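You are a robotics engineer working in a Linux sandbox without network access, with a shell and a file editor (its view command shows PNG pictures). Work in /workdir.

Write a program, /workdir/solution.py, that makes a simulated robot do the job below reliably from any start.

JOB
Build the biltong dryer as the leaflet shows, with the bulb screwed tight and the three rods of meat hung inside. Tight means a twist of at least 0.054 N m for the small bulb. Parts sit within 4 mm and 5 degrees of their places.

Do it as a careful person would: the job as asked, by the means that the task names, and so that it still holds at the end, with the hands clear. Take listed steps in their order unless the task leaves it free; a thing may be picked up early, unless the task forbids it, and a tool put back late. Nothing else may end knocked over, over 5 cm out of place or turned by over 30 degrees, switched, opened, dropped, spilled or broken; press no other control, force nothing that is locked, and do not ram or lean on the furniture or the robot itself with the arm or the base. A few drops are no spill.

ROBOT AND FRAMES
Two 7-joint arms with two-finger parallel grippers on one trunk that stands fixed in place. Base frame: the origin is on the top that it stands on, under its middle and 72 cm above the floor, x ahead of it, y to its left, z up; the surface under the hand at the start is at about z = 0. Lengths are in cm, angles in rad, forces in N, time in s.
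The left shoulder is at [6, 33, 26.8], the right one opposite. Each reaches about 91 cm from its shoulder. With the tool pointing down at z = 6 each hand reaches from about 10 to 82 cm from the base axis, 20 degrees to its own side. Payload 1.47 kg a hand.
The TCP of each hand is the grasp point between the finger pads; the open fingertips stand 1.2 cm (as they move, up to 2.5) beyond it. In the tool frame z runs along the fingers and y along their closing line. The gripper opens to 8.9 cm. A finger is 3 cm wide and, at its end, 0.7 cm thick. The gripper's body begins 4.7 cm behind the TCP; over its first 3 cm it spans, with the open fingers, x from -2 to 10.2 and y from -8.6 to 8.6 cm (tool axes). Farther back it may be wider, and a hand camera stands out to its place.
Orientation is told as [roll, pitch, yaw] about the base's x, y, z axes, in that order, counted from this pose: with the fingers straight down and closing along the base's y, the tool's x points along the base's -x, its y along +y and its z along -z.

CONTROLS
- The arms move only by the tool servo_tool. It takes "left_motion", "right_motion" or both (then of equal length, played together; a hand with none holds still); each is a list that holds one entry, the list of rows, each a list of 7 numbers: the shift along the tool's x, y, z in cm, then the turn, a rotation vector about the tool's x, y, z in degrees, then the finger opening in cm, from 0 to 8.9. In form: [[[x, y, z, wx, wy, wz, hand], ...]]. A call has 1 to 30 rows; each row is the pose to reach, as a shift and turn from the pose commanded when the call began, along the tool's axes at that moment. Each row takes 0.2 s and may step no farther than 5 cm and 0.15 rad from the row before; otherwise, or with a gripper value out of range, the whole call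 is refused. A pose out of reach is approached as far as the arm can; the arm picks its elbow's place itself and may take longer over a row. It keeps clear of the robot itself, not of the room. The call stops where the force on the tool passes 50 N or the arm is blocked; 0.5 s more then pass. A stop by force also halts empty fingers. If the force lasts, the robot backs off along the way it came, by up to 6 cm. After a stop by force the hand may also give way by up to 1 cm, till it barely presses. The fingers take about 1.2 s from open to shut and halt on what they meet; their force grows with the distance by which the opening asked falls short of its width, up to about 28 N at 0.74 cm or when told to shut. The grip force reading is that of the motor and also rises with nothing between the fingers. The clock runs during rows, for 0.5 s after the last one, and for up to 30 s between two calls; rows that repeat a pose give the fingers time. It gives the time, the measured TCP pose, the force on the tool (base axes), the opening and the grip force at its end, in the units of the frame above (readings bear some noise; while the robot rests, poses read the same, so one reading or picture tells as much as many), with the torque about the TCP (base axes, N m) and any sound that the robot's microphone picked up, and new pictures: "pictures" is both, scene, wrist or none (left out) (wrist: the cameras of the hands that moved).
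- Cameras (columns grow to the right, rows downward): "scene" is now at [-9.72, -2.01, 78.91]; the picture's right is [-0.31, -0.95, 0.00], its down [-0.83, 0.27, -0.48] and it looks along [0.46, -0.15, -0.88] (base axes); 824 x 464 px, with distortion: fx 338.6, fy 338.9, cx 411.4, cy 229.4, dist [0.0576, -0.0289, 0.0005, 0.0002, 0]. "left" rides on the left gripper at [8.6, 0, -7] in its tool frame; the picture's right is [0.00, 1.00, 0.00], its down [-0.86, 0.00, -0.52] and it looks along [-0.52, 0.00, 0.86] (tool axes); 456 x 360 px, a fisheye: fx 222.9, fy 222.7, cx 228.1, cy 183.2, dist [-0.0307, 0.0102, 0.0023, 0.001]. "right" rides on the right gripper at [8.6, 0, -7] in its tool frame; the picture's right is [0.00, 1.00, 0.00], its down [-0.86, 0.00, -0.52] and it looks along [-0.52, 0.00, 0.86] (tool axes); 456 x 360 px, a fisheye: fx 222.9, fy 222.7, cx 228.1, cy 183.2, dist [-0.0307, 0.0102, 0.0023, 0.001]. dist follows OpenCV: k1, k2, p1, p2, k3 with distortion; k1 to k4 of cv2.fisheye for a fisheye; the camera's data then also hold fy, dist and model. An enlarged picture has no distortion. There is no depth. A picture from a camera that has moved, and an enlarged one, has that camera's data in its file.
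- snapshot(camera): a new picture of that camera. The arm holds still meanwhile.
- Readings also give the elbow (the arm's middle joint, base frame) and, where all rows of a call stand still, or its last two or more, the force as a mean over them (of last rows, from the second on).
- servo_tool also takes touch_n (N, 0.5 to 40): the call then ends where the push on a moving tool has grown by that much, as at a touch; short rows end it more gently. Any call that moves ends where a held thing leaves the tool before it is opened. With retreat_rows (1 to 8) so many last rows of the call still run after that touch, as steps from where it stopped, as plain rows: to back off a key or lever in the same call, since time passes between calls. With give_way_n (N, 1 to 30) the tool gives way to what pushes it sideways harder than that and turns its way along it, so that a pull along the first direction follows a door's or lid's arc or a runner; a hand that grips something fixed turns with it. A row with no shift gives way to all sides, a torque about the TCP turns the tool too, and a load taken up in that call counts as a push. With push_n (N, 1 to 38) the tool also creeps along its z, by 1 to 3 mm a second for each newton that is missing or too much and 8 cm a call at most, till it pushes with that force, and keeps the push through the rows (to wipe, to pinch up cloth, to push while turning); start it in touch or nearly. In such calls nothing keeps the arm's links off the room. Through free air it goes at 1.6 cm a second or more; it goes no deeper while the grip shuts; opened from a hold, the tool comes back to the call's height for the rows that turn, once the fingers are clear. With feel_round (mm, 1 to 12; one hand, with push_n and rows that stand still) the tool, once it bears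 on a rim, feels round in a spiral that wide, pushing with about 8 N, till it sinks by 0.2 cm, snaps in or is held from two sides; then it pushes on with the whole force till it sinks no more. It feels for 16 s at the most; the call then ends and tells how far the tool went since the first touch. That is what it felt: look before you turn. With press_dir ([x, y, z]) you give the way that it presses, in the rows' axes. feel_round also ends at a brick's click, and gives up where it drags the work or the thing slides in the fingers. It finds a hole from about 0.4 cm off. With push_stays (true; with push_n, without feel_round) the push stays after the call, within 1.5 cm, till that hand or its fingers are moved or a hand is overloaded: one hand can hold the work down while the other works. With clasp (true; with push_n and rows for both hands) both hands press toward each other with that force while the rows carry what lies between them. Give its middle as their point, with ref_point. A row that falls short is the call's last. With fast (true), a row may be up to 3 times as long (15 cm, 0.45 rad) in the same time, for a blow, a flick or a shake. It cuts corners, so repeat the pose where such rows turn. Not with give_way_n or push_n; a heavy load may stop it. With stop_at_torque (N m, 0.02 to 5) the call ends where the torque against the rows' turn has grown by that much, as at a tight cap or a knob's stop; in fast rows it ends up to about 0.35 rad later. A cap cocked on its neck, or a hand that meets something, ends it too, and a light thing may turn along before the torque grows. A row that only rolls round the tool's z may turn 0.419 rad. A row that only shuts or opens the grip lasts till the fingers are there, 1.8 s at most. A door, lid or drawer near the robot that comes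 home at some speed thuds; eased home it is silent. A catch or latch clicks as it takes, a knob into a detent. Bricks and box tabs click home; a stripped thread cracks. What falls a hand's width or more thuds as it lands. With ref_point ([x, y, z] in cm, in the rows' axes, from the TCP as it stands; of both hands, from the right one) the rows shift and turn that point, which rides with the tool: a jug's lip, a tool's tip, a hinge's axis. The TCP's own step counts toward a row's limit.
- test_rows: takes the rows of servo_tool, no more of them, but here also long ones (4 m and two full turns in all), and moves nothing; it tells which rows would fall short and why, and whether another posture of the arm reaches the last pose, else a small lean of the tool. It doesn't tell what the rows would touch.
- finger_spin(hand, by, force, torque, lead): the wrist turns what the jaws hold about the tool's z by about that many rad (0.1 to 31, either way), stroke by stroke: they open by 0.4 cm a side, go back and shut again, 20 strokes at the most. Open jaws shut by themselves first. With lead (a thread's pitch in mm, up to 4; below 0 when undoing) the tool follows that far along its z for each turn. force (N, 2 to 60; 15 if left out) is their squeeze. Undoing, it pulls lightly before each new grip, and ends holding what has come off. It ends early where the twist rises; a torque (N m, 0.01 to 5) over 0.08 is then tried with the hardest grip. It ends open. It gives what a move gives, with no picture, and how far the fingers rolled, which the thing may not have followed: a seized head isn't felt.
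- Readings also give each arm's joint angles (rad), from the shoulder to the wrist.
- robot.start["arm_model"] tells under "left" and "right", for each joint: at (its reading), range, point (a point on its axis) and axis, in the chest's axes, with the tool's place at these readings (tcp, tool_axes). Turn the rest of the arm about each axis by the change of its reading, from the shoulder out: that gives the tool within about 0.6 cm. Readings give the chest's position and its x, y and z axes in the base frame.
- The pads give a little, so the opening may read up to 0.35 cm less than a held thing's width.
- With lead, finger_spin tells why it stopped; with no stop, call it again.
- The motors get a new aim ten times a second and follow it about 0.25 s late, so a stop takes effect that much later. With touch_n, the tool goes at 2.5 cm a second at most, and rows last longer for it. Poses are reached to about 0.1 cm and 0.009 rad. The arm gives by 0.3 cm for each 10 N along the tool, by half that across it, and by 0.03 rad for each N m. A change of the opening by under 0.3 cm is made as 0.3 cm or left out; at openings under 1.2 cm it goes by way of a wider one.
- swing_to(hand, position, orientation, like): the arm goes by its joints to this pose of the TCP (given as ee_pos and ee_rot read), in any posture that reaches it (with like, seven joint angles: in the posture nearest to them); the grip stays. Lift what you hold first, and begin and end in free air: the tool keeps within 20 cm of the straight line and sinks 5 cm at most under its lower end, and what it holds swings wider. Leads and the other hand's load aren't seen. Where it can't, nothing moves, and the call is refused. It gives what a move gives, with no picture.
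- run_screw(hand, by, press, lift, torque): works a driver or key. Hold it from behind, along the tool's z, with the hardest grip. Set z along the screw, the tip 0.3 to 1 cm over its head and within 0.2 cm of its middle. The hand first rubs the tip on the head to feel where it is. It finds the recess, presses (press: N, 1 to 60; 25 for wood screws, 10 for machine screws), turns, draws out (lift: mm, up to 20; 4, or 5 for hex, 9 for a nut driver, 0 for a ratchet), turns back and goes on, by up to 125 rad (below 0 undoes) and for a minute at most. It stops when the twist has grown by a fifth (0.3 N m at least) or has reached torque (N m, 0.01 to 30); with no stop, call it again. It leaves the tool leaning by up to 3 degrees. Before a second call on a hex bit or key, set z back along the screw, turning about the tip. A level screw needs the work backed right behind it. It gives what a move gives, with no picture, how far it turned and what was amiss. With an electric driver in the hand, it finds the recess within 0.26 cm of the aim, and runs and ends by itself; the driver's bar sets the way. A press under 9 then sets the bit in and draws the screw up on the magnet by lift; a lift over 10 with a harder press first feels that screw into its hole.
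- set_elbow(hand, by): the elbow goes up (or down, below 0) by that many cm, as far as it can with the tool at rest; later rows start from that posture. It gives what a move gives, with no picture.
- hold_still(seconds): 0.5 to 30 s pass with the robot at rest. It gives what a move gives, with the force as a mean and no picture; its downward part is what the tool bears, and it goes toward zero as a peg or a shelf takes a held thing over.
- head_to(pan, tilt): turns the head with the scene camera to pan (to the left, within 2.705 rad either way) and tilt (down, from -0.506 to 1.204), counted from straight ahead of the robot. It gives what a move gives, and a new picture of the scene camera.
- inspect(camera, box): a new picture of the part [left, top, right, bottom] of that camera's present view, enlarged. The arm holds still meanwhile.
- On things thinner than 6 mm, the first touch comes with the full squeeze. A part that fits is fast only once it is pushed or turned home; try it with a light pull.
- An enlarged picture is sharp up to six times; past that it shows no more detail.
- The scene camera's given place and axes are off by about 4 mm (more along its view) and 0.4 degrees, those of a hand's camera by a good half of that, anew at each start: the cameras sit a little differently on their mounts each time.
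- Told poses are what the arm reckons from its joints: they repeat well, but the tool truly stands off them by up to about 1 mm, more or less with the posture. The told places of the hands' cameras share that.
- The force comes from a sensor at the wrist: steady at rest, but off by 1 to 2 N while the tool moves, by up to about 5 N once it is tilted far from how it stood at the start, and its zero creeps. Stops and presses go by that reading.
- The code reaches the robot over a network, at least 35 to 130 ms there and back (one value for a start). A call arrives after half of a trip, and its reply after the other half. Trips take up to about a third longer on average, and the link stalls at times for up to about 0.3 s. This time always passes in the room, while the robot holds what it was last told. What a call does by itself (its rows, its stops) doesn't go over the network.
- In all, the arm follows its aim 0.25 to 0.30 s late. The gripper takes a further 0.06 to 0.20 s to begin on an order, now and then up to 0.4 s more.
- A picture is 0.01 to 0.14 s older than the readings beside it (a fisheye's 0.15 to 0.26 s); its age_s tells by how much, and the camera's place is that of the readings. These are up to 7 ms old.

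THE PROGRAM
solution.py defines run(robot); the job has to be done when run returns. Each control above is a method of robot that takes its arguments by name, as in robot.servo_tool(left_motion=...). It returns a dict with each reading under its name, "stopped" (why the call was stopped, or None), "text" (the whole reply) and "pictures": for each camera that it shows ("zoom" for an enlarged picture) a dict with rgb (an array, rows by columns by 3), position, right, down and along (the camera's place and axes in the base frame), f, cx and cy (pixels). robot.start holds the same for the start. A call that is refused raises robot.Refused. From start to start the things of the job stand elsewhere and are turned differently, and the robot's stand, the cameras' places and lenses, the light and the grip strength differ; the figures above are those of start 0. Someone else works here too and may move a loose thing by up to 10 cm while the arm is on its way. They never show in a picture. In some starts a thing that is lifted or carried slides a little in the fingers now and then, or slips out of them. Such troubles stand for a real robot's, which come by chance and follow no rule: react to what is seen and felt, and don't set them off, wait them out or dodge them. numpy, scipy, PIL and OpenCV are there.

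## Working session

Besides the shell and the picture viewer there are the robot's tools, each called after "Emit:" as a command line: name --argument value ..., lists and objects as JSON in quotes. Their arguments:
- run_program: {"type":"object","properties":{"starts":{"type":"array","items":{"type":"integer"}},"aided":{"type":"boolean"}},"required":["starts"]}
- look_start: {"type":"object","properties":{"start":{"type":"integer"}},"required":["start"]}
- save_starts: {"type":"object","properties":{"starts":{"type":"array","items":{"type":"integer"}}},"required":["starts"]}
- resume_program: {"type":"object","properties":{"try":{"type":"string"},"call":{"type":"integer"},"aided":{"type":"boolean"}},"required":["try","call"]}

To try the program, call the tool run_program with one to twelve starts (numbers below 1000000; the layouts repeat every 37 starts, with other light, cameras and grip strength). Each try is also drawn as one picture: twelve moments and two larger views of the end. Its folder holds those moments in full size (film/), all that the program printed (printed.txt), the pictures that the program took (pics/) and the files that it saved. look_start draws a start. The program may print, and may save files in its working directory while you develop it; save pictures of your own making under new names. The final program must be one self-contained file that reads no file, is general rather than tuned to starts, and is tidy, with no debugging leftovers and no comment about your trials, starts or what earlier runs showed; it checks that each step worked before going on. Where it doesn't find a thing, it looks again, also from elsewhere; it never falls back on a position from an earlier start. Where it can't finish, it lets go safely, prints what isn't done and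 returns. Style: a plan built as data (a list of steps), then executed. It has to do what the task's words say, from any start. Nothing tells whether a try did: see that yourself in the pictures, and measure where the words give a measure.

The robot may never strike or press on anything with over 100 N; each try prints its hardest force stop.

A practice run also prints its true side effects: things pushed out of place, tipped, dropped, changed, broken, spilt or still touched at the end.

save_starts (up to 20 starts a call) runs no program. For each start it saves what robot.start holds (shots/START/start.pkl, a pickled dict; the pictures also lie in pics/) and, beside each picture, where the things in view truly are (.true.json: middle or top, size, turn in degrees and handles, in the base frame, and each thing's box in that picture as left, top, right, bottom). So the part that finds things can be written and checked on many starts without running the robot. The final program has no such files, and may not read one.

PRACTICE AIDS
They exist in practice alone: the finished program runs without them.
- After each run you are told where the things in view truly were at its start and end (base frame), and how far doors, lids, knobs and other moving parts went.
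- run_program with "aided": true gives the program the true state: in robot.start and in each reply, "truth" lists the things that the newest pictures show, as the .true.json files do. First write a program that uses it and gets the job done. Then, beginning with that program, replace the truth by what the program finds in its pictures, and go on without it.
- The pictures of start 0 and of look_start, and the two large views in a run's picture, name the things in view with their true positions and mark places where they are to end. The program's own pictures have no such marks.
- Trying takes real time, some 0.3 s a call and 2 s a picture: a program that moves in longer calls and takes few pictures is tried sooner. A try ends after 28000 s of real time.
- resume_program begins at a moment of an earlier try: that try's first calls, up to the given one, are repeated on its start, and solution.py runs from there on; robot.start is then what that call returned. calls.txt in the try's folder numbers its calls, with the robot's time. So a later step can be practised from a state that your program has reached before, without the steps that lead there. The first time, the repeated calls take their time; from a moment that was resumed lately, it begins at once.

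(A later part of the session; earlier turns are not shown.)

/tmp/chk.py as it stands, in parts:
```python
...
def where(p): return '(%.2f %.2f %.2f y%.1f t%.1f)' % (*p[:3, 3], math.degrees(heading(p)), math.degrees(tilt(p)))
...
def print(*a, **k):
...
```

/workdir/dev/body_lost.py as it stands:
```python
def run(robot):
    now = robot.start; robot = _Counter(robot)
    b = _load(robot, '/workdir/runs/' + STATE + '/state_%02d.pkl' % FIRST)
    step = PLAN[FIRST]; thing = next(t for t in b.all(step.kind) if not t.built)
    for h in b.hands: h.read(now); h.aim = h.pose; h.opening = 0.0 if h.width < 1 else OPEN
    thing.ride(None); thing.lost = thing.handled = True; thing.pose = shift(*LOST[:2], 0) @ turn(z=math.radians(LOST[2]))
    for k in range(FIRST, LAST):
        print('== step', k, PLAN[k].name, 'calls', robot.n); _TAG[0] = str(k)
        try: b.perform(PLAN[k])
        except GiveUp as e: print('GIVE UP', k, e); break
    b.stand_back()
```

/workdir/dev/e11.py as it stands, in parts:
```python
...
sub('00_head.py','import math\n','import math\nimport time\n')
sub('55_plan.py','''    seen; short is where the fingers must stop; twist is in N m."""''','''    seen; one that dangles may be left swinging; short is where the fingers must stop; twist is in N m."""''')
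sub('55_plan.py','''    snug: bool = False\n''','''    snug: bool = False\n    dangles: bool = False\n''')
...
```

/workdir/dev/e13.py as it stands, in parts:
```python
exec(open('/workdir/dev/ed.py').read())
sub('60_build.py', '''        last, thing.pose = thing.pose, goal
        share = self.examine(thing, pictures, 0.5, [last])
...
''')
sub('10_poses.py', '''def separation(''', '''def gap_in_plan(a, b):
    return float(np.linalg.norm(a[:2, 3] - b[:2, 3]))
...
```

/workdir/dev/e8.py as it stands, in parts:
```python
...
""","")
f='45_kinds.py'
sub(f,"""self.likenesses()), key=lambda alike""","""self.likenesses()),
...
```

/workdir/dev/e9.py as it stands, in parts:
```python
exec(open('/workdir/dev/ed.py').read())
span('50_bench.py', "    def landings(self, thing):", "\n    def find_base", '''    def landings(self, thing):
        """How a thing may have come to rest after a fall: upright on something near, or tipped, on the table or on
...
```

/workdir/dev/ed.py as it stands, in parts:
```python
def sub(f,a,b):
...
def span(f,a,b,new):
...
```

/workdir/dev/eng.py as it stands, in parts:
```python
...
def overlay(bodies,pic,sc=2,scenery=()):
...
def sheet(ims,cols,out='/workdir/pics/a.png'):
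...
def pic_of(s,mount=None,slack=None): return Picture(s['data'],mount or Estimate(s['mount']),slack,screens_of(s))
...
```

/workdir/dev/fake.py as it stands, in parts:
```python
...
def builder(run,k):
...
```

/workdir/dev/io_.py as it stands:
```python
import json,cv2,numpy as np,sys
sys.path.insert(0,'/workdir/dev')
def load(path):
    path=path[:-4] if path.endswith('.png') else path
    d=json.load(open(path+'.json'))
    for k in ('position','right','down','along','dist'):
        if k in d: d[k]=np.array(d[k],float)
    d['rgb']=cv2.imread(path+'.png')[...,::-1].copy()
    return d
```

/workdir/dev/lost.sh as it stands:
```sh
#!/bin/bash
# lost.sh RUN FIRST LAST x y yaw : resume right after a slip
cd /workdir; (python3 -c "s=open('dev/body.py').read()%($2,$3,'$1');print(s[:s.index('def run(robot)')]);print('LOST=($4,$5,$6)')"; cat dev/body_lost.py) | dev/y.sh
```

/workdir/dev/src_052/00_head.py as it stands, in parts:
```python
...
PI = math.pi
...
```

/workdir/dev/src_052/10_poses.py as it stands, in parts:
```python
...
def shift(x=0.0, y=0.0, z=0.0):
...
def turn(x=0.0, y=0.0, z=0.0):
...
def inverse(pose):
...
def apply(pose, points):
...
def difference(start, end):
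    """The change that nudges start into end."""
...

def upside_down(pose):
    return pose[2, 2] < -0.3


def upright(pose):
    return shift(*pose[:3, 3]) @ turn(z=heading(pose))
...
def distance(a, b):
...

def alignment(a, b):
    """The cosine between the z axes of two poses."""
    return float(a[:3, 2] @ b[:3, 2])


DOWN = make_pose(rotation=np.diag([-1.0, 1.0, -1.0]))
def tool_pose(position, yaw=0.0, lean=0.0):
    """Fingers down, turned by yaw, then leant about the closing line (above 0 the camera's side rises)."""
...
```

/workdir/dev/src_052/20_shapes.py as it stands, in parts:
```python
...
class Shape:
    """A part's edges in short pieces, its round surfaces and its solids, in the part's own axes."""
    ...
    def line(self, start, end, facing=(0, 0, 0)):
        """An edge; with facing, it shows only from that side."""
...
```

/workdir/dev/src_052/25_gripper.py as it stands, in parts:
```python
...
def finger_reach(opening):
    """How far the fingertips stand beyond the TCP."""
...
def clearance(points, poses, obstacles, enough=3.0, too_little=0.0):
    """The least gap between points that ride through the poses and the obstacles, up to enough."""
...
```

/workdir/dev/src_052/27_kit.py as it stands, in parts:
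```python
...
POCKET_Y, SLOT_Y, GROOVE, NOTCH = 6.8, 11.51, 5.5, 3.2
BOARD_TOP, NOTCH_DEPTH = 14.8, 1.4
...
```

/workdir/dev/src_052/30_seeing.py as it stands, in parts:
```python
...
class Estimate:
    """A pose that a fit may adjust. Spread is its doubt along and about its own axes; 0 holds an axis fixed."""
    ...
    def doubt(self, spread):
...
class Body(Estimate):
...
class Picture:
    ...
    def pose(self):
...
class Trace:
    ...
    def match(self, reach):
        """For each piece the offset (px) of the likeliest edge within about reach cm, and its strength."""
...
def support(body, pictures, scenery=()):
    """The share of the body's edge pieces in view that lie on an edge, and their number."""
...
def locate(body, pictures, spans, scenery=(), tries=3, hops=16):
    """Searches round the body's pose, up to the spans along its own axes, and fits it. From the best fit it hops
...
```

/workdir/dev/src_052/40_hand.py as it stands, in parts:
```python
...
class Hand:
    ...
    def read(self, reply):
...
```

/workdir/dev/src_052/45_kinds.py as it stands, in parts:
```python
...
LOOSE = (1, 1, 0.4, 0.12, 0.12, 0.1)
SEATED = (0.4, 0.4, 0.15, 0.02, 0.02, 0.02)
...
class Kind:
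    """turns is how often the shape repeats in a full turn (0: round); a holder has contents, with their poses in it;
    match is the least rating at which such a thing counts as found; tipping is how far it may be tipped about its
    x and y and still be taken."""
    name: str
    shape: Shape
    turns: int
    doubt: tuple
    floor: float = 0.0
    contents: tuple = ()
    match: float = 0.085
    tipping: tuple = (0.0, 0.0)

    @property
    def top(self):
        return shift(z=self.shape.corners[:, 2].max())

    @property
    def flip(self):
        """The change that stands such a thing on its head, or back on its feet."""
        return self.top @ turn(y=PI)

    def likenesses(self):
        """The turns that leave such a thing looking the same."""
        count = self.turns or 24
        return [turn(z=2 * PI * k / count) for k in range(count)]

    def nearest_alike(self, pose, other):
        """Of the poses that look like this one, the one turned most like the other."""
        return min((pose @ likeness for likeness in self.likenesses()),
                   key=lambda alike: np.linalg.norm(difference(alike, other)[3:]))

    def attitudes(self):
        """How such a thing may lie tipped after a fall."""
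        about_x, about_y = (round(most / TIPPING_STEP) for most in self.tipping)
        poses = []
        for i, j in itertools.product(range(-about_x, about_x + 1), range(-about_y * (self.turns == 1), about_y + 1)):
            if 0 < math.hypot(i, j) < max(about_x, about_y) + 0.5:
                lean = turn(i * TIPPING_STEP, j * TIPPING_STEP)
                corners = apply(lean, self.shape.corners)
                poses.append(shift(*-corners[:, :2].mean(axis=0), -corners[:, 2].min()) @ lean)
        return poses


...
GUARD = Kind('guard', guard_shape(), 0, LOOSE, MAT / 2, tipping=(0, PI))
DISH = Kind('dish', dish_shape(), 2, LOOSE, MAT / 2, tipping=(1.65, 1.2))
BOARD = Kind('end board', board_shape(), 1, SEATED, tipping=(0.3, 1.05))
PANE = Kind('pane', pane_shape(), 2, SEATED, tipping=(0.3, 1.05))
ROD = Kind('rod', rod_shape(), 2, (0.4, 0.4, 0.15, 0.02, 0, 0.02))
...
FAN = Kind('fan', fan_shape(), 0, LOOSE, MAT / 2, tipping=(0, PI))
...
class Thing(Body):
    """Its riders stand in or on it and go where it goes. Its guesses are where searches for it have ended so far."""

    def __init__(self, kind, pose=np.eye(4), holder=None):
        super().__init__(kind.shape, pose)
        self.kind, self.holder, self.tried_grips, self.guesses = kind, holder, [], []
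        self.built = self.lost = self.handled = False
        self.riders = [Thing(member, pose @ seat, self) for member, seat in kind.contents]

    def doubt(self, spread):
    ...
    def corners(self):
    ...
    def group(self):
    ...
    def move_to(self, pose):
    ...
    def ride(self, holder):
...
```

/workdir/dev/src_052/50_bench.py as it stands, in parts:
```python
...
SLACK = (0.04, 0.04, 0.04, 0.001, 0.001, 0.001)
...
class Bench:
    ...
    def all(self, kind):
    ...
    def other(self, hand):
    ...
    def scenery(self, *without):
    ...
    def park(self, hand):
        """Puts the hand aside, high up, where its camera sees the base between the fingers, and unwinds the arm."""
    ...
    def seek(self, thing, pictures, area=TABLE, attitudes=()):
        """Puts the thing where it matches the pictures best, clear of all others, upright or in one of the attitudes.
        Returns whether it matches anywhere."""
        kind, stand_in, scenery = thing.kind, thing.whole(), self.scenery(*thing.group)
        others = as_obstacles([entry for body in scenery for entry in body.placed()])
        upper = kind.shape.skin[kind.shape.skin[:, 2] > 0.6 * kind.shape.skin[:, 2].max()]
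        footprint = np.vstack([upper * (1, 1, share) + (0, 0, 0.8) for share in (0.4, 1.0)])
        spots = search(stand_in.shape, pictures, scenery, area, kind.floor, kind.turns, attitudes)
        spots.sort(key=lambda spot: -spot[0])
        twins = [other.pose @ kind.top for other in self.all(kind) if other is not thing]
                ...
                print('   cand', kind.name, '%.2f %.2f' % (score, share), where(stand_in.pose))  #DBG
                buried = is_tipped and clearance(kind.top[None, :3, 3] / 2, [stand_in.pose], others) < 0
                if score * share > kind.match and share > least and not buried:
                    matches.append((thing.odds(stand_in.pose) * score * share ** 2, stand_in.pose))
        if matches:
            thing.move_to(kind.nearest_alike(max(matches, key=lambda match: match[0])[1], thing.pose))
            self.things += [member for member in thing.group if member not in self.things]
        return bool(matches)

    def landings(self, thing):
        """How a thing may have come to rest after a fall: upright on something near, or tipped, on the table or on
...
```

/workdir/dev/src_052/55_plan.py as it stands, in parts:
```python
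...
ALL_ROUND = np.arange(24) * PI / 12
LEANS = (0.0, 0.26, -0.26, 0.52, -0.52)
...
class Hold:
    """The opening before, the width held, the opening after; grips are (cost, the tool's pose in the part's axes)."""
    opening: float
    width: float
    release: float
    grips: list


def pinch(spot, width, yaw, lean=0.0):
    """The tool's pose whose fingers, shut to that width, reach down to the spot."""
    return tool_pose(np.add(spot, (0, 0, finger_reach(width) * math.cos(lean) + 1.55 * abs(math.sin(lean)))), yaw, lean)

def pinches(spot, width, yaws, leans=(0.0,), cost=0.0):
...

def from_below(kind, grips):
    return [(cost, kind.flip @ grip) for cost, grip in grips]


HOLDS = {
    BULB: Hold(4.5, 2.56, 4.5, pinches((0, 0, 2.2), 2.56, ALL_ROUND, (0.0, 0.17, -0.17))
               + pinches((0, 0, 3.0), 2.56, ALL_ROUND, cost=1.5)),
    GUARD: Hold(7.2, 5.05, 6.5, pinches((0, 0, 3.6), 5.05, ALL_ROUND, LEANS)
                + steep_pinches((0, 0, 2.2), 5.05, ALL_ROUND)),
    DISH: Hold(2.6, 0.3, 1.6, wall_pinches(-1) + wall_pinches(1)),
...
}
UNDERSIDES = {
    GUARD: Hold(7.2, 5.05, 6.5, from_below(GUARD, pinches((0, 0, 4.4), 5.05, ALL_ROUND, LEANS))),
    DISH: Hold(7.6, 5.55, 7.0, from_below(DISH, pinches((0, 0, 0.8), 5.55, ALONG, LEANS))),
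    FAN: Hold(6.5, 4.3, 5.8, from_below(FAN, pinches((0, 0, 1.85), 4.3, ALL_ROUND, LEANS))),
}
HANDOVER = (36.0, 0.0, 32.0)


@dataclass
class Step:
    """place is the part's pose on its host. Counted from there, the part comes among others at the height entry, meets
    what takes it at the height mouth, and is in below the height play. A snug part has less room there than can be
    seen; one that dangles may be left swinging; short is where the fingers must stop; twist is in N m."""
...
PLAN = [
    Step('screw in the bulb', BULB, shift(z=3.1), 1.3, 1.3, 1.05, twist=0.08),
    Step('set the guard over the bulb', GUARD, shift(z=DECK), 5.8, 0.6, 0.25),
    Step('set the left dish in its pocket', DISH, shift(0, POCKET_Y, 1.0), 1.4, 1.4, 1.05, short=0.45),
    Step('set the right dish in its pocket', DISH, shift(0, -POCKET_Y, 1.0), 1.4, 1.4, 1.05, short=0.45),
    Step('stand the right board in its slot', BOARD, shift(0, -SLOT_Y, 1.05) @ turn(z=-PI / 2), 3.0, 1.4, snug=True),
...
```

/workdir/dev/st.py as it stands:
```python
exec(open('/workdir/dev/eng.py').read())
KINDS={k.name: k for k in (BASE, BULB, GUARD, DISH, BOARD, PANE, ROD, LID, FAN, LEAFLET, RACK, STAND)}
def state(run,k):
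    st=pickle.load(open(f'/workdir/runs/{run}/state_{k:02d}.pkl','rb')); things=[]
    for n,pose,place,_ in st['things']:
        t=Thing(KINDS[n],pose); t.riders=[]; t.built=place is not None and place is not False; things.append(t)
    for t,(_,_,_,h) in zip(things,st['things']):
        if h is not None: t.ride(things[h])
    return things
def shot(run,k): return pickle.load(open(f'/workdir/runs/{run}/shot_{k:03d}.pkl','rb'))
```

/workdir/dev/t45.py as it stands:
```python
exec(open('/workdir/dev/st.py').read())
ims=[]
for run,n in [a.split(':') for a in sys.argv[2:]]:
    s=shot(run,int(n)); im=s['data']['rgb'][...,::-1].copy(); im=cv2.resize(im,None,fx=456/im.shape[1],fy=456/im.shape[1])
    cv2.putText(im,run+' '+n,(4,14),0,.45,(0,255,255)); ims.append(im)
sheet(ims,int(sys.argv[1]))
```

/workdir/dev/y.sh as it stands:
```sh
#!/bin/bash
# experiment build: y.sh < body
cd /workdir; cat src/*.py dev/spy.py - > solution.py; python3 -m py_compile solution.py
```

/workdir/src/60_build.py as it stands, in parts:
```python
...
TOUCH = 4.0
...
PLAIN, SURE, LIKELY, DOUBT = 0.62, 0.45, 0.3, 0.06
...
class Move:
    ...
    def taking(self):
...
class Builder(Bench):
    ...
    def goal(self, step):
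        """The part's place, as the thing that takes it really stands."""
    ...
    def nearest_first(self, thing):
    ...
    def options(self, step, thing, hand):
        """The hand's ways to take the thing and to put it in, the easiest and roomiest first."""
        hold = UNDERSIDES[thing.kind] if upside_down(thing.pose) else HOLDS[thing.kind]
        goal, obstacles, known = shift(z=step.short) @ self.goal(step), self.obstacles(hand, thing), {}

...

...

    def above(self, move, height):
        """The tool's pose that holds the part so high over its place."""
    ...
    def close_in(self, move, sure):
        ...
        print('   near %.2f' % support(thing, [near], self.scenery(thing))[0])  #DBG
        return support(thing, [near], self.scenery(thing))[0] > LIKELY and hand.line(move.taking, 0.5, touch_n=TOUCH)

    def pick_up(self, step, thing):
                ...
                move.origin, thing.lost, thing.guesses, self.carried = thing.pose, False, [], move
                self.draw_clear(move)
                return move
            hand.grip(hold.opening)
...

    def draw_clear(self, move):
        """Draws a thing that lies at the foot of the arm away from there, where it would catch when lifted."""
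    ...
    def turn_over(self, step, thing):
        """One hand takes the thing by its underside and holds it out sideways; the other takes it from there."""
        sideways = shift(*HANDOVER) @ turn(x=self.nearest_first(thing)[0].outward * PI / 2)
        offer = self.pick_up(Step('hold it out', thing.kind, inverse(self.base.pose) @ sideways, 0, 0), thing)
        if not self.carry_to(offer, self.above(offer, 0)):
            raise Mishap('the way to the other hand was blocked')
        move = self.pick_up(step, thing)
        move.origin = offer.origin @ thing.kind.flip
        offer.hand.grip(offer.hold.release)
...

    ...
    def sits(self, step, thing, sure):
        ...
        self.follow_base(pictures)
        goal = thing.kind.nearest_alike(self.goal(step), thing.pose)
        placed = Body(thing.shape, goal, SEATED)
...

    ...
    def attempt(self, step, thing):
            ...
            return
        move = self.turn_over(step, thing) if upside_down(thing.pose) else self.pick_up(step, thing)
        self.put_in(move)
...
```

```bash
cd /workdir && sed -n 160,170p runs/046_start116/log.txt | cut -c1-160; sed -n 532,540p runs/040_start105/log.txt | cut -c1-160; python3 dev/t45.py 3 046_start116:{80,81,82} 040_start105:{121,122,123}; grep -n "462.5 s\|677.9 s" runs/046_start116/calls.txt runs/040_start105/calls.txt
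```

```text
  take left (52.67 28.07 15.14 y-90.0 t0.1) put (31.21 3.27 15.43 y0.0 t0.2)
   examine end board 0.94 0.89 0.94 (52.68 28.04 0.75 y-0.0 t0.1) -> (52.68 27.95 0.72 y0.0 t0.1) 76
   examine end board 0.78 (52.68 27.95 0.72 y0.0 t0.1) -> (52.69 27.99 0.76 y0.1 t0.2) 78
   near 0.71
   gripped 452.3 [52.71, 27.92, 15.14] F [-0.1, -0.1, -0.1] T [0.0, 0.01, 0.0] w 1.2   
   examine end board 0.80 (52.69 27.99 0.76 y0.1 t0.2) -> (52.71 27.92 0.72 y0.0 t0.1) 79
   travel stop 462.5 [32.95, 7.47, 31.24] F [0.0, -0.1, -0.4] T [0.02, 0.03, -0.01] w 0.0 the held thing left the tool; the comman  
   travel not possible left (31.21 3.27 19.63 y0.0 t0.2)
SLIP end board (32.97 7.49 16.85 y128.5 t0.1) 462.5
stand the left board in its slot: the end board slipped from the fingers
   cand end board 0.12 0.17 (17.70 -8.97 3.98 y-175.0 t0.3)
   examine pane 0.80 (43.80 22.81 0.62 y0.3 t0.3) -> (43.87 22.85 0.58 y0.3 t0.5) 117
   near 0.95
   gripped 675.5 [43.71, 22.93, 13.6] F [-0.8, 0.8, 0.7] T [-0.18, -0.02, -0.13] w 0.76   
   examine pane 0.70 (43.87 22.85 0.58 y0.3 t0.5) -> (43.94 22.82 0.57 y0.3 t0.4) 118
   travel stop 677.9 [43.68, 22.86, 28.16] F [-0.1, 0.6, 0.4] T [-0.06, -0.01, -0.01] w 0.0 the held thing left the tool; the comman  
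   travel not possible left (25.57 -13.46 30.06 y90.1 t0.3)
SLIP pane (43.75 22.82 15.08 y0.4 t0.3) 677.9
slide the near pane down its grooves: the pane slipped from the fingers
  take left (43.76 22.87 13.66 y-89.7 t0.5) put (25.57 -13.46 15.46 y90.1 t0.3)
runs/046_start116/calls.txt:230:230 462.5 s servo_tool
runs/040_start105/calls.txt:487:487 462.5 s servo_tool
runs/040_start105/calls.txt:630:630 677.9 s servo_tool
```

View /workdir/pics/a.png

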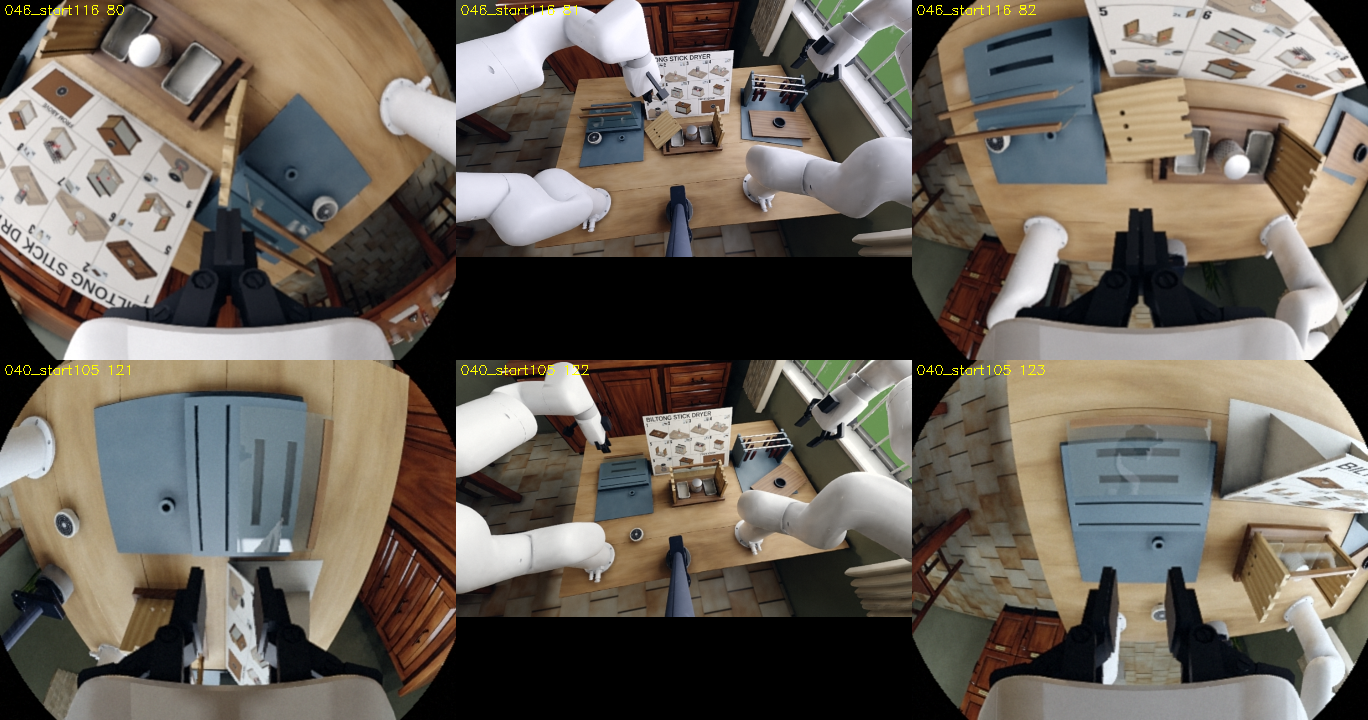

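```bash
cd /workdir && cat dev/eng.py; cat dev/t43.py; python3 - <<'E'
exec(open('/workdir/dev/st.py').read())
for run,r in (('046_start116',range(79,90)),('040_start105',range(118,130))):
    for k in r:
        s=shot(run,k); print(run,k,s['camera'],s['data']['rgb'].shape,np.round(s['data']['position'],1))
E
```

```text
import sys,glob,json
sys.path.insert(0,'/workdir/dev')
from io_ import load
for f in sorted(glob.glob('/workdir/src/*.py')): exec(compile(open(f).read(),f,'exec'))
np.set_printoptions(precision=3,suppress=True,linewidth=160)
def overlay(bodies,pic,sc=2,scenery=()):
    im=cv2.resize(pic.rgb.astype(np.uint8)[...,::-1],None,fx=sc,fy=sc,interpolation=cv2.INTER_CUBIC)
    for t in traces(bodies,[pic],scenery):
        o,s,_=t.match(0.)
        for p,sp,oo,ss,n in zip(t.pixels,t.span,o,s,t.noise):
            col=(0,255,0) if abs(oo)<1.6*n and ss>.35 else (0,0,255)
            a,b=[tuple(int(v) for v in (((p+k*sp)+.5)*sc-.5)*16) for k in(-.25,.25)]
            cv2.line(im,a,b,col,1,cv2.LINE_AA,4)
    return im
def outline(im,pic,placed,sc,col=(0,255,255)):
    for pose,s in placed:
        P=apply(pose,s.facets.reshape(-1,3))
        if (apply(inverse(pic.pose),P)[:,2]<.5).any(): continue
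        px=((pic.project(P)+.5)*sc-.5)
        cv2.polylines(im,[cv2.convexHull(np.clip(px,-5000,5000).astype(np.int32))],True,col,1,cv2.LINE_AA)
    return im
def sheet(ims,cols,out='/workdir/pics/a.png'):
    h=max(i.shape[0] for i in ims);w=max(i.shape[1] for i in ims);rows=(len(ims)+cols-1)//cols
    M=np.zeros((rows*h,cols*w,3),np.uint8)
    for k,i in enumerate(ims): M[k//cols*h:k//cols*h+i.shape[0],k%cols*w:k%cols*w+i.shape[1]]=i
    cv2.imwrite(out,M)
import pickle
def shots(run):
    out=[]
    for f in sorted(glob.glob(f'/workdir/runs/{run}/shot_*.pkl')): out.append(pickle.load(open(f,'rb')))
    return out
def screens_of(s): return [(a,Solid(b)) for a,b in s['screens']] if 'screens' in s else [(p,so) for p,w in s['hands'].values() for so in gripper_solids(round(float(np.clip(w,0,OPEN)),1))]
def pic_of(s,mount=None,slack=None): return Picture(s['data'],mount or Estimate(s['mount']),slack,screens_of(s))
def rectify(p,frame,z,hx,hy,res=20,grid=2):
    xs=np.arange(hx,-hx,-1/res);ys=np.arange(hy,-hy,-1/res)
    G=np.stack(np.broadcast_arrays(xs[:,None],ys[None,:],z),-1)
    px=p.project(apply(frame,G)).astype(np.float32)
    im=cv2.remap(p.rgb.astype(np.uint8)[...,::-1].copy(),px,None,cv2.INTER_CUBIC)
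    for x in np.arange(-int(hx/grid)*grid,hx,grid):
        r=int((hx-x)*res);cv2.line(im,(0,r),(8,r),(0,255,255),1);cv2.putText(im,'%g'%x,(9,r+4),0,.35,(0,255,255))
        for y in np.arange(-int(hy/grid)*grid,hy,grid): cv2.circle(im,(int((hy-y)*res),r),1,(0,255,255),-1)
    for y in np.arange(-int(hy/grid)*grid,hy,grid):
        c=int((hy-y)*res);cv2.putText(im,'%g'%y,(c-8,10),0,.35,(0,255,255))
    return im
def truth(start):
    T={}
    for c in('scene','left','right'):
        for t in json.load(open(f'/workdir/shots/{start%37}/pics/000_{c}.true.json'))['things']: T[t['name'],tuple(t['centre'])]=t
    return list(T.values())
def true_poses(start,name):
    return [shift(t['centre'][0],t['centre'][1],t['centre'][2]-t['size'][2]/2)@turn(z=math.radians(t['yaw']+(180 if 'board' in name else 90))) for t in sorted(truth(start),key=lambda t:t['centre']) if name in t['name']]
def where(p): return '(%.2f %.2f %.2f y%.1f t%.1f)' % (*p[:3, 3], math.degrees(heading(p)), math.degrees(tilt(p)))
def tilt(pose): return math.acos(np.clip(pose[2, 2], -1, 1))
046_start116 79 left (456, 456, 3) [52.7 36.5 22.2]
046_start116 80 left (360, 456, 3) [26.2  2.1 38.2]
046_start116 81 scene (464, 824, 3) [-9.2 -0.7 79.2]
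046_start116 82 left (360, 456, 3) [47.8  7.5 38.2]
046_start116 83 left (360, 456, 3) [33.  22.3 38.3]
046_start116 84 left (360, 456, 3) [32.9 -7.4 38.3]
046_start116 85 scene (464, 824, 3) [-9.2 -0.7 79.2]
046_start116 86 left (456, 456, 3) [ 35.  -22.2  30.4]
046_start116 87 left (360, 456, 3) [31.2  2.1 37.4]
046_start116 88 left (360, 456, 3) [66.  27.8 38.2]
046_start116 89 left (360, 456, 3) [32.  40.6 39.4]
040_start105 118 left (456, 456, 3) [43.8 14.4 20.6]
040_start105 119 left (456, 456, 3) [43.7 31.4 28.7]
040_start105 120 scene (460, 824, 3) [-9.4 -1.  79. ]
040_start105 121 left (360, 456, 3) [43.5 31.5 33.7]
040_start105 122 scene (464, 824, 3) [-9.4 -1.  79. ]
040_start105 123 left (360, 456, 3) [58.9 22.3 38.2]
040_start105 124 left (360, 456, 3) [44.1 37.1 38.2]
040_start105 125 left (360, 456, 3) [44.   7.5 38.2]
040_start105 126 scene (464, 824, 3) [-9.4 -1.  79. ]
040_start105 127 left (456, 456, 3) [ 34.9 -27.4  30.5]
040_start105 128 left (360, 456, 3) [31.  -3.2 37.4]
040_start105 129 left (360, 456, 3) [65.8 22.6 38.2]cat: dev/t43.py: No such file or directory
```

```bash
cd /workdir && cat > dev/t62.py <<'E'
exec(open('/workdir/dev/fake.py').read())
import time
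CASES={'116':('046_start116',5,range(80,86),BOARD,(32.97,7.49,128.5)),'105':('040_start105',7,range(121,127),PANE,(43.75,22.82,0.4))}
def setup(name):
    run,k,nums,kind,(x,y,yaw)=CASES[name]
    b=builder(run,k); t=next(t for t in b.all(kind) if not t.built); t.ride(None); t.handled=t.lost=True; t.pose=shift(x,y,0)@turn(z=math.radians(yaw))
    P=[pic_of(shot(run,n)) for n in nums]
    return b,t,P
if __name__=='__main__':
    BOARD.tipping=PANE.tipping=(0.3,1.65)
    ims=[]
    for name in sys.argv[1:]:
        b,t,P=setup(name); x,y=t.pose[:2,3]; t0=time.time()
        L=b.landings(t); print(name,len(L))
        ok=b.seek(t,P,((x-18,x+18),(y-18,y+18)),L); print(ok,where(t.pose),time.time()-t0)
        ims+=[overlay([t],p,1,b.scenery(t)) for p in P[2:5]]
    sheet(ims,3)
E
python3 dev/t62.py 116 105
```

```text
116 117
   cand end board 0.12 0.17 (17.67 -8.89 3.89 y-175.8 t0.8)
   cand end board 0.12 0.17 (16.81 -9.69 2.08 y-177.3 t1.5)
   cand end board 0.12 0.22 (21.06 -10.16 2.92 y151.0 t1.7)
   cand end board 0.29 0.57 (34.69 13.79 1.75 y101.2 t79.3)
   cand end board 0.27 0.57 (34.69 13.79 1.76 y101.3 t79.3)
   cand end board 0.26 0.56 (34.69 13.79 1.76 y101.1 t79.3)
   cand end board 0.25 0.39 (37.20 20.85 1.48 y-3.0 t96.0)
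   cand end board 0.25 0.57 (34.69 13.79 1.75 y101.2 t79.2)
   cand end board 0.24 0.24 (38.32 8.23 3.24 y-170.4 t98.9)
   cand end board 0.23 0.56 (34.69 13.79 1.75 y101.2 t79.2)
   cand end board 0.23 0.47 (34.74 13.84 2.13 y95.8 t78.5)
   cand end board 0.23 0.30 (41.80 8.68 3.28 y17.6 t100.2)
   cand end board 0.23 0.27 (24.60 7.78 -0.08 y-8.9 t71.4)
   cand end board 0.23 0.26 (25.75 7.75 -0.20 y-9.7 t64.7)
   cand end board 0.23 0.35 (38.56 7.71 1.28 y7.1 t91.0)
   cand end board 0.22 0.25 (24.33 7.92 0.94 y-11.4 t74.8)
   cand end board 0.22 0.34 (38.40 7.75 2.54 y6.7 t100.4)
   cand end board 0.22 0.26 (38.28 7.94 1.78 y-167.9 t90.1)
   cand end board 0.22 0.26 (23.60 7.53 2.71 y-7.9 t98.3)
   cand end board 0.22 0.36 (29.71 -11.14 2.49 y-107.0 t86.6)
   cand end board 0.22 0.32 (24.37 7.98 0.32 y168.5 t79.5)
   cand end board 0.22 0.57 (34.69 13.79 1.75 y101.2 t79.2)
   cand end board 0.22 0.17 (22.40 -10.36 -0.24 y-176.6 t16.2)
   cand end board 0.22 0.33 (37.77 7.74 1.30 y4.1 t95.1)
   cand end board 0.22 0.37 (37.17 20.79 1.48 y-3.6 t95.9)
   cand end board 0.22 0.23 (38.41 8.13 1.20 y-172.1 t81.6)
   cand end board 0.21 0.30 (23.94 8.02 -0.36 y170.6 t76.3)
True (34.69 13.79 1.75 y101.2 t79.3) 42.85628318786621
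105 120
   cand pane 0.26 0.27 (43.13 36.98 0.08 y90.1 t1.1)
   cand pane 0.26 0.28 (41.44 37.13 2.06 y90.7 t0.8)
   cand pane 0.26 0.21 (42.02 36.41 3.12 y-95.0 t1.7)
   cand pane 0.53 0.23 (44.32 24.03 1.13 y96.1 t93.3)
   cand pane 0.50 0.34 (41.94 24.03 0.21 y91.3 t85.6)
   cand pane 0.48 0.45 (43.06 49.81 3.71 y-90.8 t103.0)
   cand pane 0.47 0.60 (45.40 22.69 5.99 y1.4 t102.4)
   cand pane 0.45 0.45 (44.00 22.44 3.99 y0.1 t78.2)
   cand pane 0.45 0.33 (42.94 23.69 3.90 y91.6 t95.7)
   cand pane 0.45 0.54 (44.80 22.47 5.73 y0.2 t98.4)
   cand pane 0.45 0.59 (45.18 22.56 5.77 y0.2 t100.5)
   cand pane 0.44 0.64 (45.29 22.81 3.20 y0.1 t90.9)
   cand pane 0.43 0.64 (46.76 23.42 -1.79 y-1.7 t81.7)
   cand pane 0.42 0.35 (42.94 23.32 3.51 y91.7 t90.2)
   cand pane 0.41 0.29 (43.21 23.78 4.96 y99.4 t95.4)
   cand pane 0.41 0.42 (44.11 23.49 4.23 y1.8 t85.8)
   cand pane 0.40 0.49 (44.68 22.52 4.89 y-3.7 t93.7)
   cand pane 0.39 0.38 (43.82 23.34 5.98 y82.5 t92.6)
   cand pane 0.38 0.34 (42.93 23.61 5.15 y97.2 t92.6)
   cand pane 0.37 0.43 (32.45 23.72 1.33 y78.9 t90.0)
   cand pane 0.36 0.43 (32.46 23.72 1.29 y78.9 t89.8)
   cand pane 0.35 0.34 (42.51 23.34 4.67 y86.3 t88.7)
   cand pane 0.35 0.38 (44.36 21.65 6.61 y17.0 t97.0)
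   cand pane 0.34 0.35 (42.92 22.48 3.08 y-1.7 t71.4)
   cand pane 0.32 0.38 (43.83 22.98 4.36 y6.1 t77.8)
   cand pane 0.32 0.39 (44.29 22.22 5.96 y14.0 t93.9)
   cand pane 0.31 0.33 (43.67 22.66 2.32 y-1.4 t56.2)
True (45.29 22.81 3.20 y0.1 t90.9) 37.002256631851196
```

View /workdir/pics/a.png

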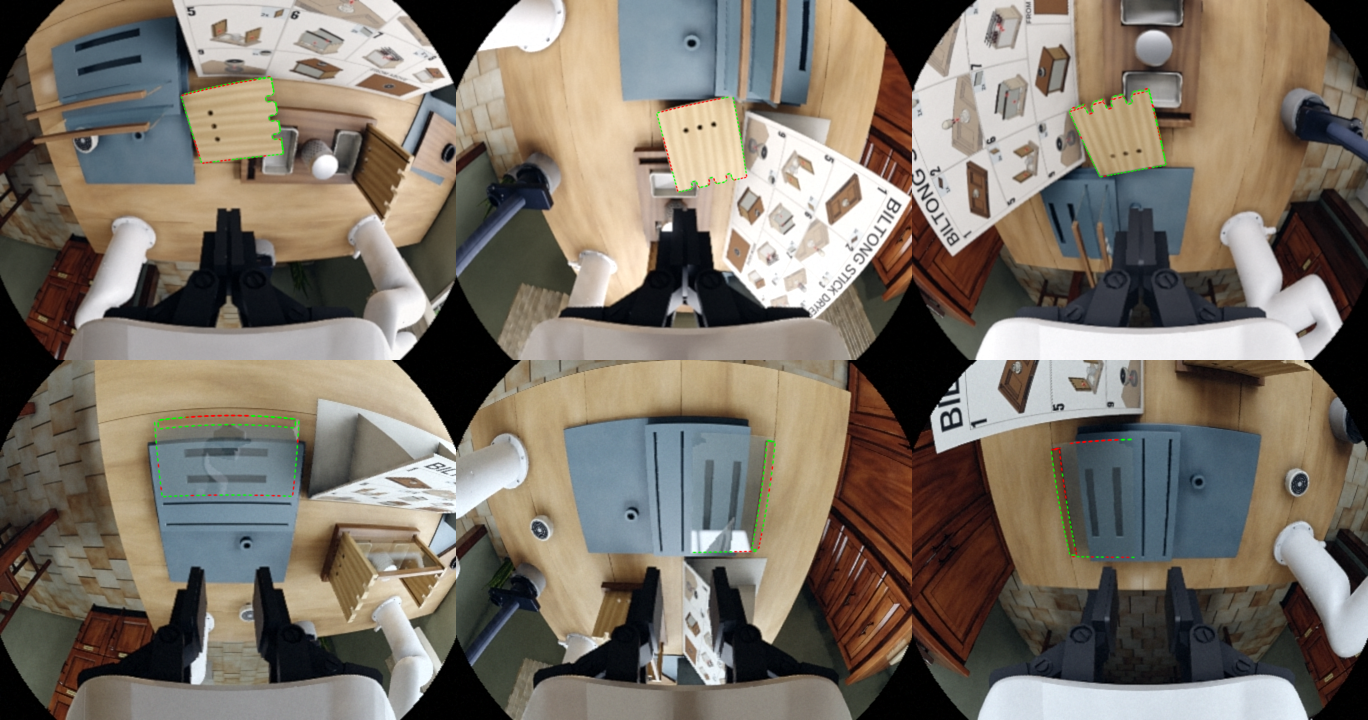

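```bash
cd /workdir && cat > dev/t63.py <<'E'
exec(open('/workdir/dev/fake.py').read())
import re
def groove_shape():
    s=Shape(0.7)
    for side in (-1,1):
        for y in (GROOVE-0.185,GROOVE+0.185): s.line((-0.6,side*y,0),(-0.6,side*y,BOARD_TOP),(-1,0,0))
    s.solids=BOARD.shape.solids
    return s
G=groove_shape()
def pose_of(txt):
    x,y,z,yaw=map(float,re.match(r'\((\S+) (\S+) (\S+) y(\S+) ',txt).groups()); return shift(x,y,z)@turn(z=math.radians(yaw))
for d in sorted(glob.glob('/workdir/runs/052_start*')):
    run=d.split('/')[-1]; L=open(d+'/log.txt').read().split('\n'); k=None; out=[]
    for i,l in enumerate(L):
        m=re.match(r'== step (\d+)',l)
        if m: k=int(m.group(1))
        if 'examine end board' in l and ('placed' in L[i+2] or 'examine rack' in L[i-1]):
            n=int(l.split()[-1]); pose=pose_of(l.split('-> ')[1]); b=builder(run,k); t=next(t for t in b.all(BOARD) if not t.built)
            nums=[n-2,n-1,n] if 'placed' in L[i+2] else [n,n+1]
            P=[pic_of(shot(run,j),slack=Estimate(np.eye(4),SLACK)) for j in nums]; sc=b.scenery(t)
            body=Body(BOARD.shape,pose,SEATED); locate(body,P,(.3,.3,0,0,0,0),sc,hops=0)
            r=[support(Body(G,body.pose@turn(z=a)),P,sc) for a in (0,PI)]
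            out.append('%s %.2f/%d vs %.2f/%d'%('seat' if len(nums)==3 else 'rack',*r[0],*r[1]))
    print(run,' | '.join(out))
E
python3 dev/t63.py; cat > dev/t64.py <<'E'
exec(open('/workdir/dev/t63.py').read().split('for d in')[0])
exec(open('/workdir/dev/t62.py').read().split("if __name__")[0])
b,t,P=setup('116'); t.pose=shift(34.69,13.79,1.75)@turn(z=math.radians(101.2))@turn(y=math.radians(-79.3)); t.doubt(LOOSE); print(locate(t,P,(1,1,0,0,0,0),b.scenery(t)),where(t.pose))
print([support(Body(G,t.pose@turn(z=a)),P,b.scenery(t)) for a in (0,PI)])
E
python3 dev/t64.py
```

```text
052_start121 rack 1.00/52 vs 0.00/0 | seat 1.00/76 vs 0.05/76 | rack 1.00/40 vs 0.00/0 | seat 0.86/78 vs 0.00/0
052_start122 rack 0.98/52 vs 0.00/0 | seat 0.24/76 vs 0.01/76 | rack 1.00/52 vs 0.00/0 | seat 0.21/80 vs 0.00/0
052_start123 rack 0.98/60 vs 0.00/0 | seat 1.00/74 vs 0.03/76 | rack 0.98/48 vs 0.00/0 | seat 0.24/76 vs 0.00/0
052_start124 rack 1.00/52 vs 0.00/0 | seat 0.38/76 vs 0.04/76 | rack 0.54/46 vs 0.00/0 | seat 0.94/80 vs 0.00/0
052_start125 rack 0.28/40 vs 0.00/0 | seat 0.00/0 vs 0.03/76 | rack 0.35/26 vs 0.00/0 | seat 0.56/159 vs 0.00/0
052_start126 rack 0.98/50 vs 0.00/0 | seat 1.00/72 vs 0.01/76 | rack 1.00/36 vs 0.00/0 | seat 0.66/80 vs 0.00/0
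052_start127 rack 0.96/50 vs 0.00/0 | seat 1.00/74 vs 0.00/76 | rack 1.00/41 vs 0.00/0 | seat 1.00/78 vs 0.00/0
052_start128 rack 0.96/54 vs 0.00/0 | seat 1.00/66 vs 0.00/76 | rack 1.00/39 vs 0.00/0 | seat 0.60/143 vs 0.00/0
052_start129 rack 0.13/54 vs 0.00/0 | seat 0.00/0 vs 0.05/76 | rack 0.98/50 vs 0.00/0 | seat 0.67/152 vs 0.00/0
052_start130 rack 1.00/48 vs 0.00/0 | seat 1.00/76 vs 0.00/76 | rack 1.00/49 vs 0.00/0 | seat 0.22/76 vs 0.00/0
052_start131 rack 1.00/42 vs 0.00/0 | seat 0.99/74 vs 0.00/78 | rack 0.04/24 vs 0.00/0 | seat 0.62/78 vs 0.00/0
052_start132 rack 1.00/52 vs 0.00/0 | seat 1.00/78 vs 0.00/78 | rack 1.00/44 vs 0.00/0 | seat 0.25/80 vs 0.00/0
0.5694267515923568 (34.69 13.79 1.76 y101.2 t79.3)
[(0.0, 0), (0.3253968253968254, 504)]
```

```bash
cd /workdir && grep -n "upside_down\|UNDERSIDES\|nearest_alike\|\.origin" src/*.py | cut -c1-160; cat > dev/e14.py <<'E'
exec(open('/workdir/dev/ed.py').read())
sub('10_poses.py','''def upside_down(pose):
    return pose[2, 2] < -0.3


''','')
sub('10_poses.py','''def alignment(''','''def least_turned(poses, other):
    return min(poses, key=lambda pose: np.linalg.norm(difference(pose, other)[3:]))


def alignment(''')
span('45_kinds.py','''    def nearest_alike(''','''    def attitudes(''','')
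sub('45_kinds.py','''    def likenesses(self):
        """The turns that leave such a thing looking the same."""
        count = self.turns or 24
''','''    def likenesses(self, from_afar=False):
        """The turns that leave such a thing looking the same."""
        count = 2 if from_afar and self.two_faced else self.turns or 24
''')
sub('45_kinds.py','''    x and y and still be taken."""''','''    x and y and still be taken; the two faces of a two-faced one look alike from afar."""''')
sub('45_kinds.py','''    tipping: tuple = (0.0, 0.0)
''','''    tipping: tuple = (0.0, 0.0)
    two_faced: bool = False
''')
sub('45_kinds.py',"1, SEATED, tipping=(0.3, 1.05))","1, SEATED, tipping=(0.3, 1.65), two_faced=True)")
sub('45_kinds.py',"2, SEATED, tipping=(0.3, 1.05))","2, SEATED, tipping=(0.3, 1.65))")
sub('45_kinds.py','''Its guesses are where searches for it have ended so far."""''','''Its guesses are where searches for it have ended so far;
    its home is where it was first picked up."""''')
sub('45_kinds.py',"self.kind, self.holder, self.tried_grips, self.guesses = kind, holder, [], []","self.kind, self.holder, self.home, self.tried_grips, self.guesses = kind, holder, None, [], []")
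sub('50_bench.py','''            thing.move_to(kind.nearest_alike(max(matches, key=lambda match: match[0])[1], thing.pose))
''','''            best = max(matches, key=lambda match: match[0])[1]
            thing.move_to(least_turned(best @ kind.likenesses(from_afar=True), thing.pose))
''')
sub('50_bench.py','''                buried = is_tipped and clearance(kind.top[None, :3, 3] / 2, [stand_in.pose], others) < 0
''','''                buried = is_tipped and (stand_in.corners[:, 2].min() < -0.7
                                        or clearance(kind.top[None, :3, 3] / 2, [stand_in.pose], others) < 0)
''')
sub('60_build.py',"goal = thing.kind.nearest_alike(self.goal(step), thing.pose)","goal = least_turned(self.goal(step) @ thing.kind.likenesses(), thing.pose)")
sub('55_plan.py','''the tool's pose in the part's axes)."""
    opening: float
    width: float
    release: float
    grips: list
''','''the tool's pose in the part's axes).
    It serves for a part that is tipped by tilt or more. If the part cannot be put in that way, offer is how the left
    hand turns it for the right one to take over; the right hand offers it the other way round."""
    opening: float
    width: float
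    release: float
    grips: list
    tilt: float = 0.0
    offer: np.ndarray = None
''')
sub('55_plan.py','''def from_below(kind, grips):
    return [(cost, kind.flip @ grip) for cost, grip in grips]
''','''def from_below(kind, opening, width, release, depth, yaws):
    """The hold for a thing that lies upside down."""
    grips = [(cost, kind.flip @ grip) for cost, grip in pinches((0, 0, depth), width, yaws, LEANS)]
    return Hold(opening, width, release, grips, 1.9, turn(x=PI / 2))


def from_either_face(width, tips):
    """Grips for a thing that lies flat, from poses of the fingertips on its face that looks along x."""
    return [(0.0, turn(z=face) @ tip @ turn(z=roll) @ shift(z=-finger_reach(width)))
            for tip in tips for face in ALONG for roll in ALONG]
''')
span('55_plan.py','UNDERSIDES = {','HANDOVER =','''# A flat board is taken by its outer notches, a flat pane across its wooden strip.
RESCUES = {
    GUARD: from_below(GUARD, 7.2, 5.05, 6.5, 4.4, ALL_ROUND),
    DISH: from_below(DISH, 7.6, 5.55, 7.0, 0.8, ALONG),
    FAN: from_below(FAN, 6.5, 4.3, 5.8, 1.85, ALL_ROUND),
    BOARD: Hold(5.72, 5.48, 5.8, from_either_face(5.48, [tool_pose((0.7, 0, 13.45), 0, 0.8),
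                                                         tool_pose((0.85, 0, 13.35), 0, 0.65)]), 1.1),
    PANE: Hold(2.8, 1.48, 2.6, from_either_face(1.48, [shift(0.05, y, 12.66) @ turn(y=PI / 2) @ tool_pose((0, 0, 0), PI / 2)
                                                       for y in (-4.5, 4.5)]), 1.1, turn(z=PI / 2)),
}
''')
sub('55_plan.py','''HANDOVER = (36.0, 0.0, 32.0)
''','''HANDOVER = (36.0, 0.0, 32.0)


def hold_for(thing):
    rescue = RESCUES.get(thing.kind)
    return rescue if rescue and thing.pose[2, 2] < math.cos(rescue.tilt) else HOLDS[thing.kind]
''')
sub('60_build.py',"hold = UNDERSIDES[thing.kind] if upside_down(thing.pose) else HOLDS[thing.kind]","hold = hold_for(thing)")
sub('60_build.py',"move = self.turn_over(step, thing) if upside_down(thing.pose) else self.pick_up(step, thing)","move = self.pick_up(step, thing) if hold_for(thing).offer is None else self.turn_over(step, thing)")
sub('60_build.py','''        """One hand takes the thing by its underside and holds it out sideways; the other takes it from there."""
        sideways = shift(*HANDOVER) @ turn(x=self.nearest_first(thing)[0].outward * PI / 2)
        offer = self.pick_up(Step('hold it out', thing.kind, inverse(self.base.pose) @ sideways, 0, 0), thing)
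''','''        """One hand takes the thing as it lies and holds it out sideways; the other takes it from there."""
        held_out = shift(*HANDOVER) @ turn(z=PI * self.hands.index(self.nearest_first(thing)[0])) @ hold_for(thing).offer
        offer = self.pick_up(Step('hold it out', thing.kind, inverse(self.base.pose) @ held_out, 0, 0), thing)
''')
sub('60_build.py',"move.origin = offer.origin @ thing.kind.flip","move.origin = thing.home")
sub('60_build.py','''                self.draw_clear(move)
                return move''','''                thing.home = thing.pose if thing.home is None else thing.home
                self.draw_clear(move)
                return move''')
sub('60_build.py','''        return support(thing, [near], self.scenery(thing))[0] > LIKELY and hand.line(move.taking, 0.5, touch_n=TOUCH)
''','''        if support(thing, [near], self.scenery(thing))[0] < LIKELY:
            return False
        return hand.line(move.taking, 0.5, touch_n=TOUCH) or distance(hand.pose, move.taking) < 0.35
''')
E
python3 dev/e14.py; sed -i "s/thing.ride(None); thing.lost = thing.handled = True;/thing.ride(None); thing.home = thing.pose; thing.lost = thing.handled = True;/" dev/body_lost.py
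cat > dev/t65.py <<'E'
exec(open('/workdir/dev/t62.py').read().split("if __name__")[0])
for name,pose in (('116',shift(34.69,13.79,1.75)@turn(z=math.radians(101.2))@turn(y=math.radians(-79.3))),('105',shift(45.29,22.81,3.2)@turn(y=PI/2))):
    b,t,P=setup(name); t.pose=pose; step=PLAN[CASES[name][1]]
    if name=='105': step=Step('hold it out', t.kind, inverse(b.base.pose) @ shift(*HANDOVER)@hold_for(t).offer, 0, 0)
    for h in b.hands:
        b.park(b.other(h))
        for m in b.options(step,t,h): print(name,h.side,where(m.taking@inverse(DOWN)),where(b.above(m,0)@inverse(DOWN)), apply(b.above(m,0),(0,0,-25)))
E
python3 dev/t65.py
```

```text
src/10_poses.py:50:def upside_down(pose):
src/45_kinds.py:39:    def nearest_alike(self, pose, other):
src/50_bench.py:146:            thing.move_to(kind.nearest_alike(max(matches, key=lambda match: match[0])[1], thing.pose))
src/55_plan.py:58:UNDERSIDES = {
src/60_build.py:57:        hold = UNDERSIDES[thing.kind] if upside_down(thing.pose) else HOLDS[thing.kind]
src/60_build.py:185:                move.origin, thing.lost, thing.guesses, self.carried = thing.pose, False, [], move
src/60_build.py:217:        move.origin = offer.origin @ thing.kind.flip
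src/60_build.py:229:            thing.lost, self.carried = level_distance(thing.pose, move.origin) > 4, None
src/60_build.py:230:            thing.pose = upright(shift(z=-thing.pose[2, 3]) @ thing.pose) if thing.lost else move.origin
src/60_build.py:353:        if not self.carry_to(move, shift(z=height) @ move.origin @ move.grip):
src/60_build.py:362:        goal = thing.kind.nearest_alike(self.goal(step), thing.pose)
src/60_build.py:433:        move = self.turn_over(step, thing) if upside_down(thing.pose) else self.pick_up(step, thing)
116 left (37.47 -0.23 6.76 y101.2 t33.5) (31.20 5.53 16.02 y90.0 t45.7) [31.181 23.416 33.491]
116 left (37.47 -0.23 6.76 y-78.8 t33.5) (31.20 5.53 16.02 y-90.0 t45.7) [31.181 23.416 33.491]
116 left (37.49 -0.36 6.68 y101.2 t42.1) (31.20 5.44 16.14 y90.0 t37.1) [31.181 20.509 36.084]
116 left (37.49 -0.36 6.68 y-78.8 t42.1) (31.20 5.44 16.14 y-90.0 t37.1) [31.181 20.509 36.084]
105 left (57.95 27.31 5.75 y-90.0 t0.0) (40.50 2.55 44.66 y180.0 t90.0) [40.5   27.548 44.66 ]
105 left (57.95 18.31 5.75 y-90.0 t0.0) (31.50 2.55 44.66 y180.0 t90.0) [31.5   27.548 44.66 ]
105 left (57.95 27.31 5.75 y90.0 t0.0) (31.50 -2.55 44.66 y180.0 t90.0) [ 31.5   -27.548  44.66 ]
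105 left (57.95 18.31 5.75 y90.0 t0.0) (31.50 2.55 44.66 y-0.0 t90.0) [31.5   27.548 44.66 ]
105 right (57.95 18.31 5.75 y-90.0 t0.0) (40.50 -2.55 44.66 y-0.0 t90.0) [ 40.5   -27.548  44.66 ]
105 right (57.95 18.31 5.75 y90.0 t0.0) (40.50 -2.55 44.66 y180.0 t90.0) [ 40.5   -27.548  44.66 ]
```

```bash
cd /workdir && dev/lost.sh 046_start116 5 6 32.97 7.49 128.5
```

```text
(no output)
```

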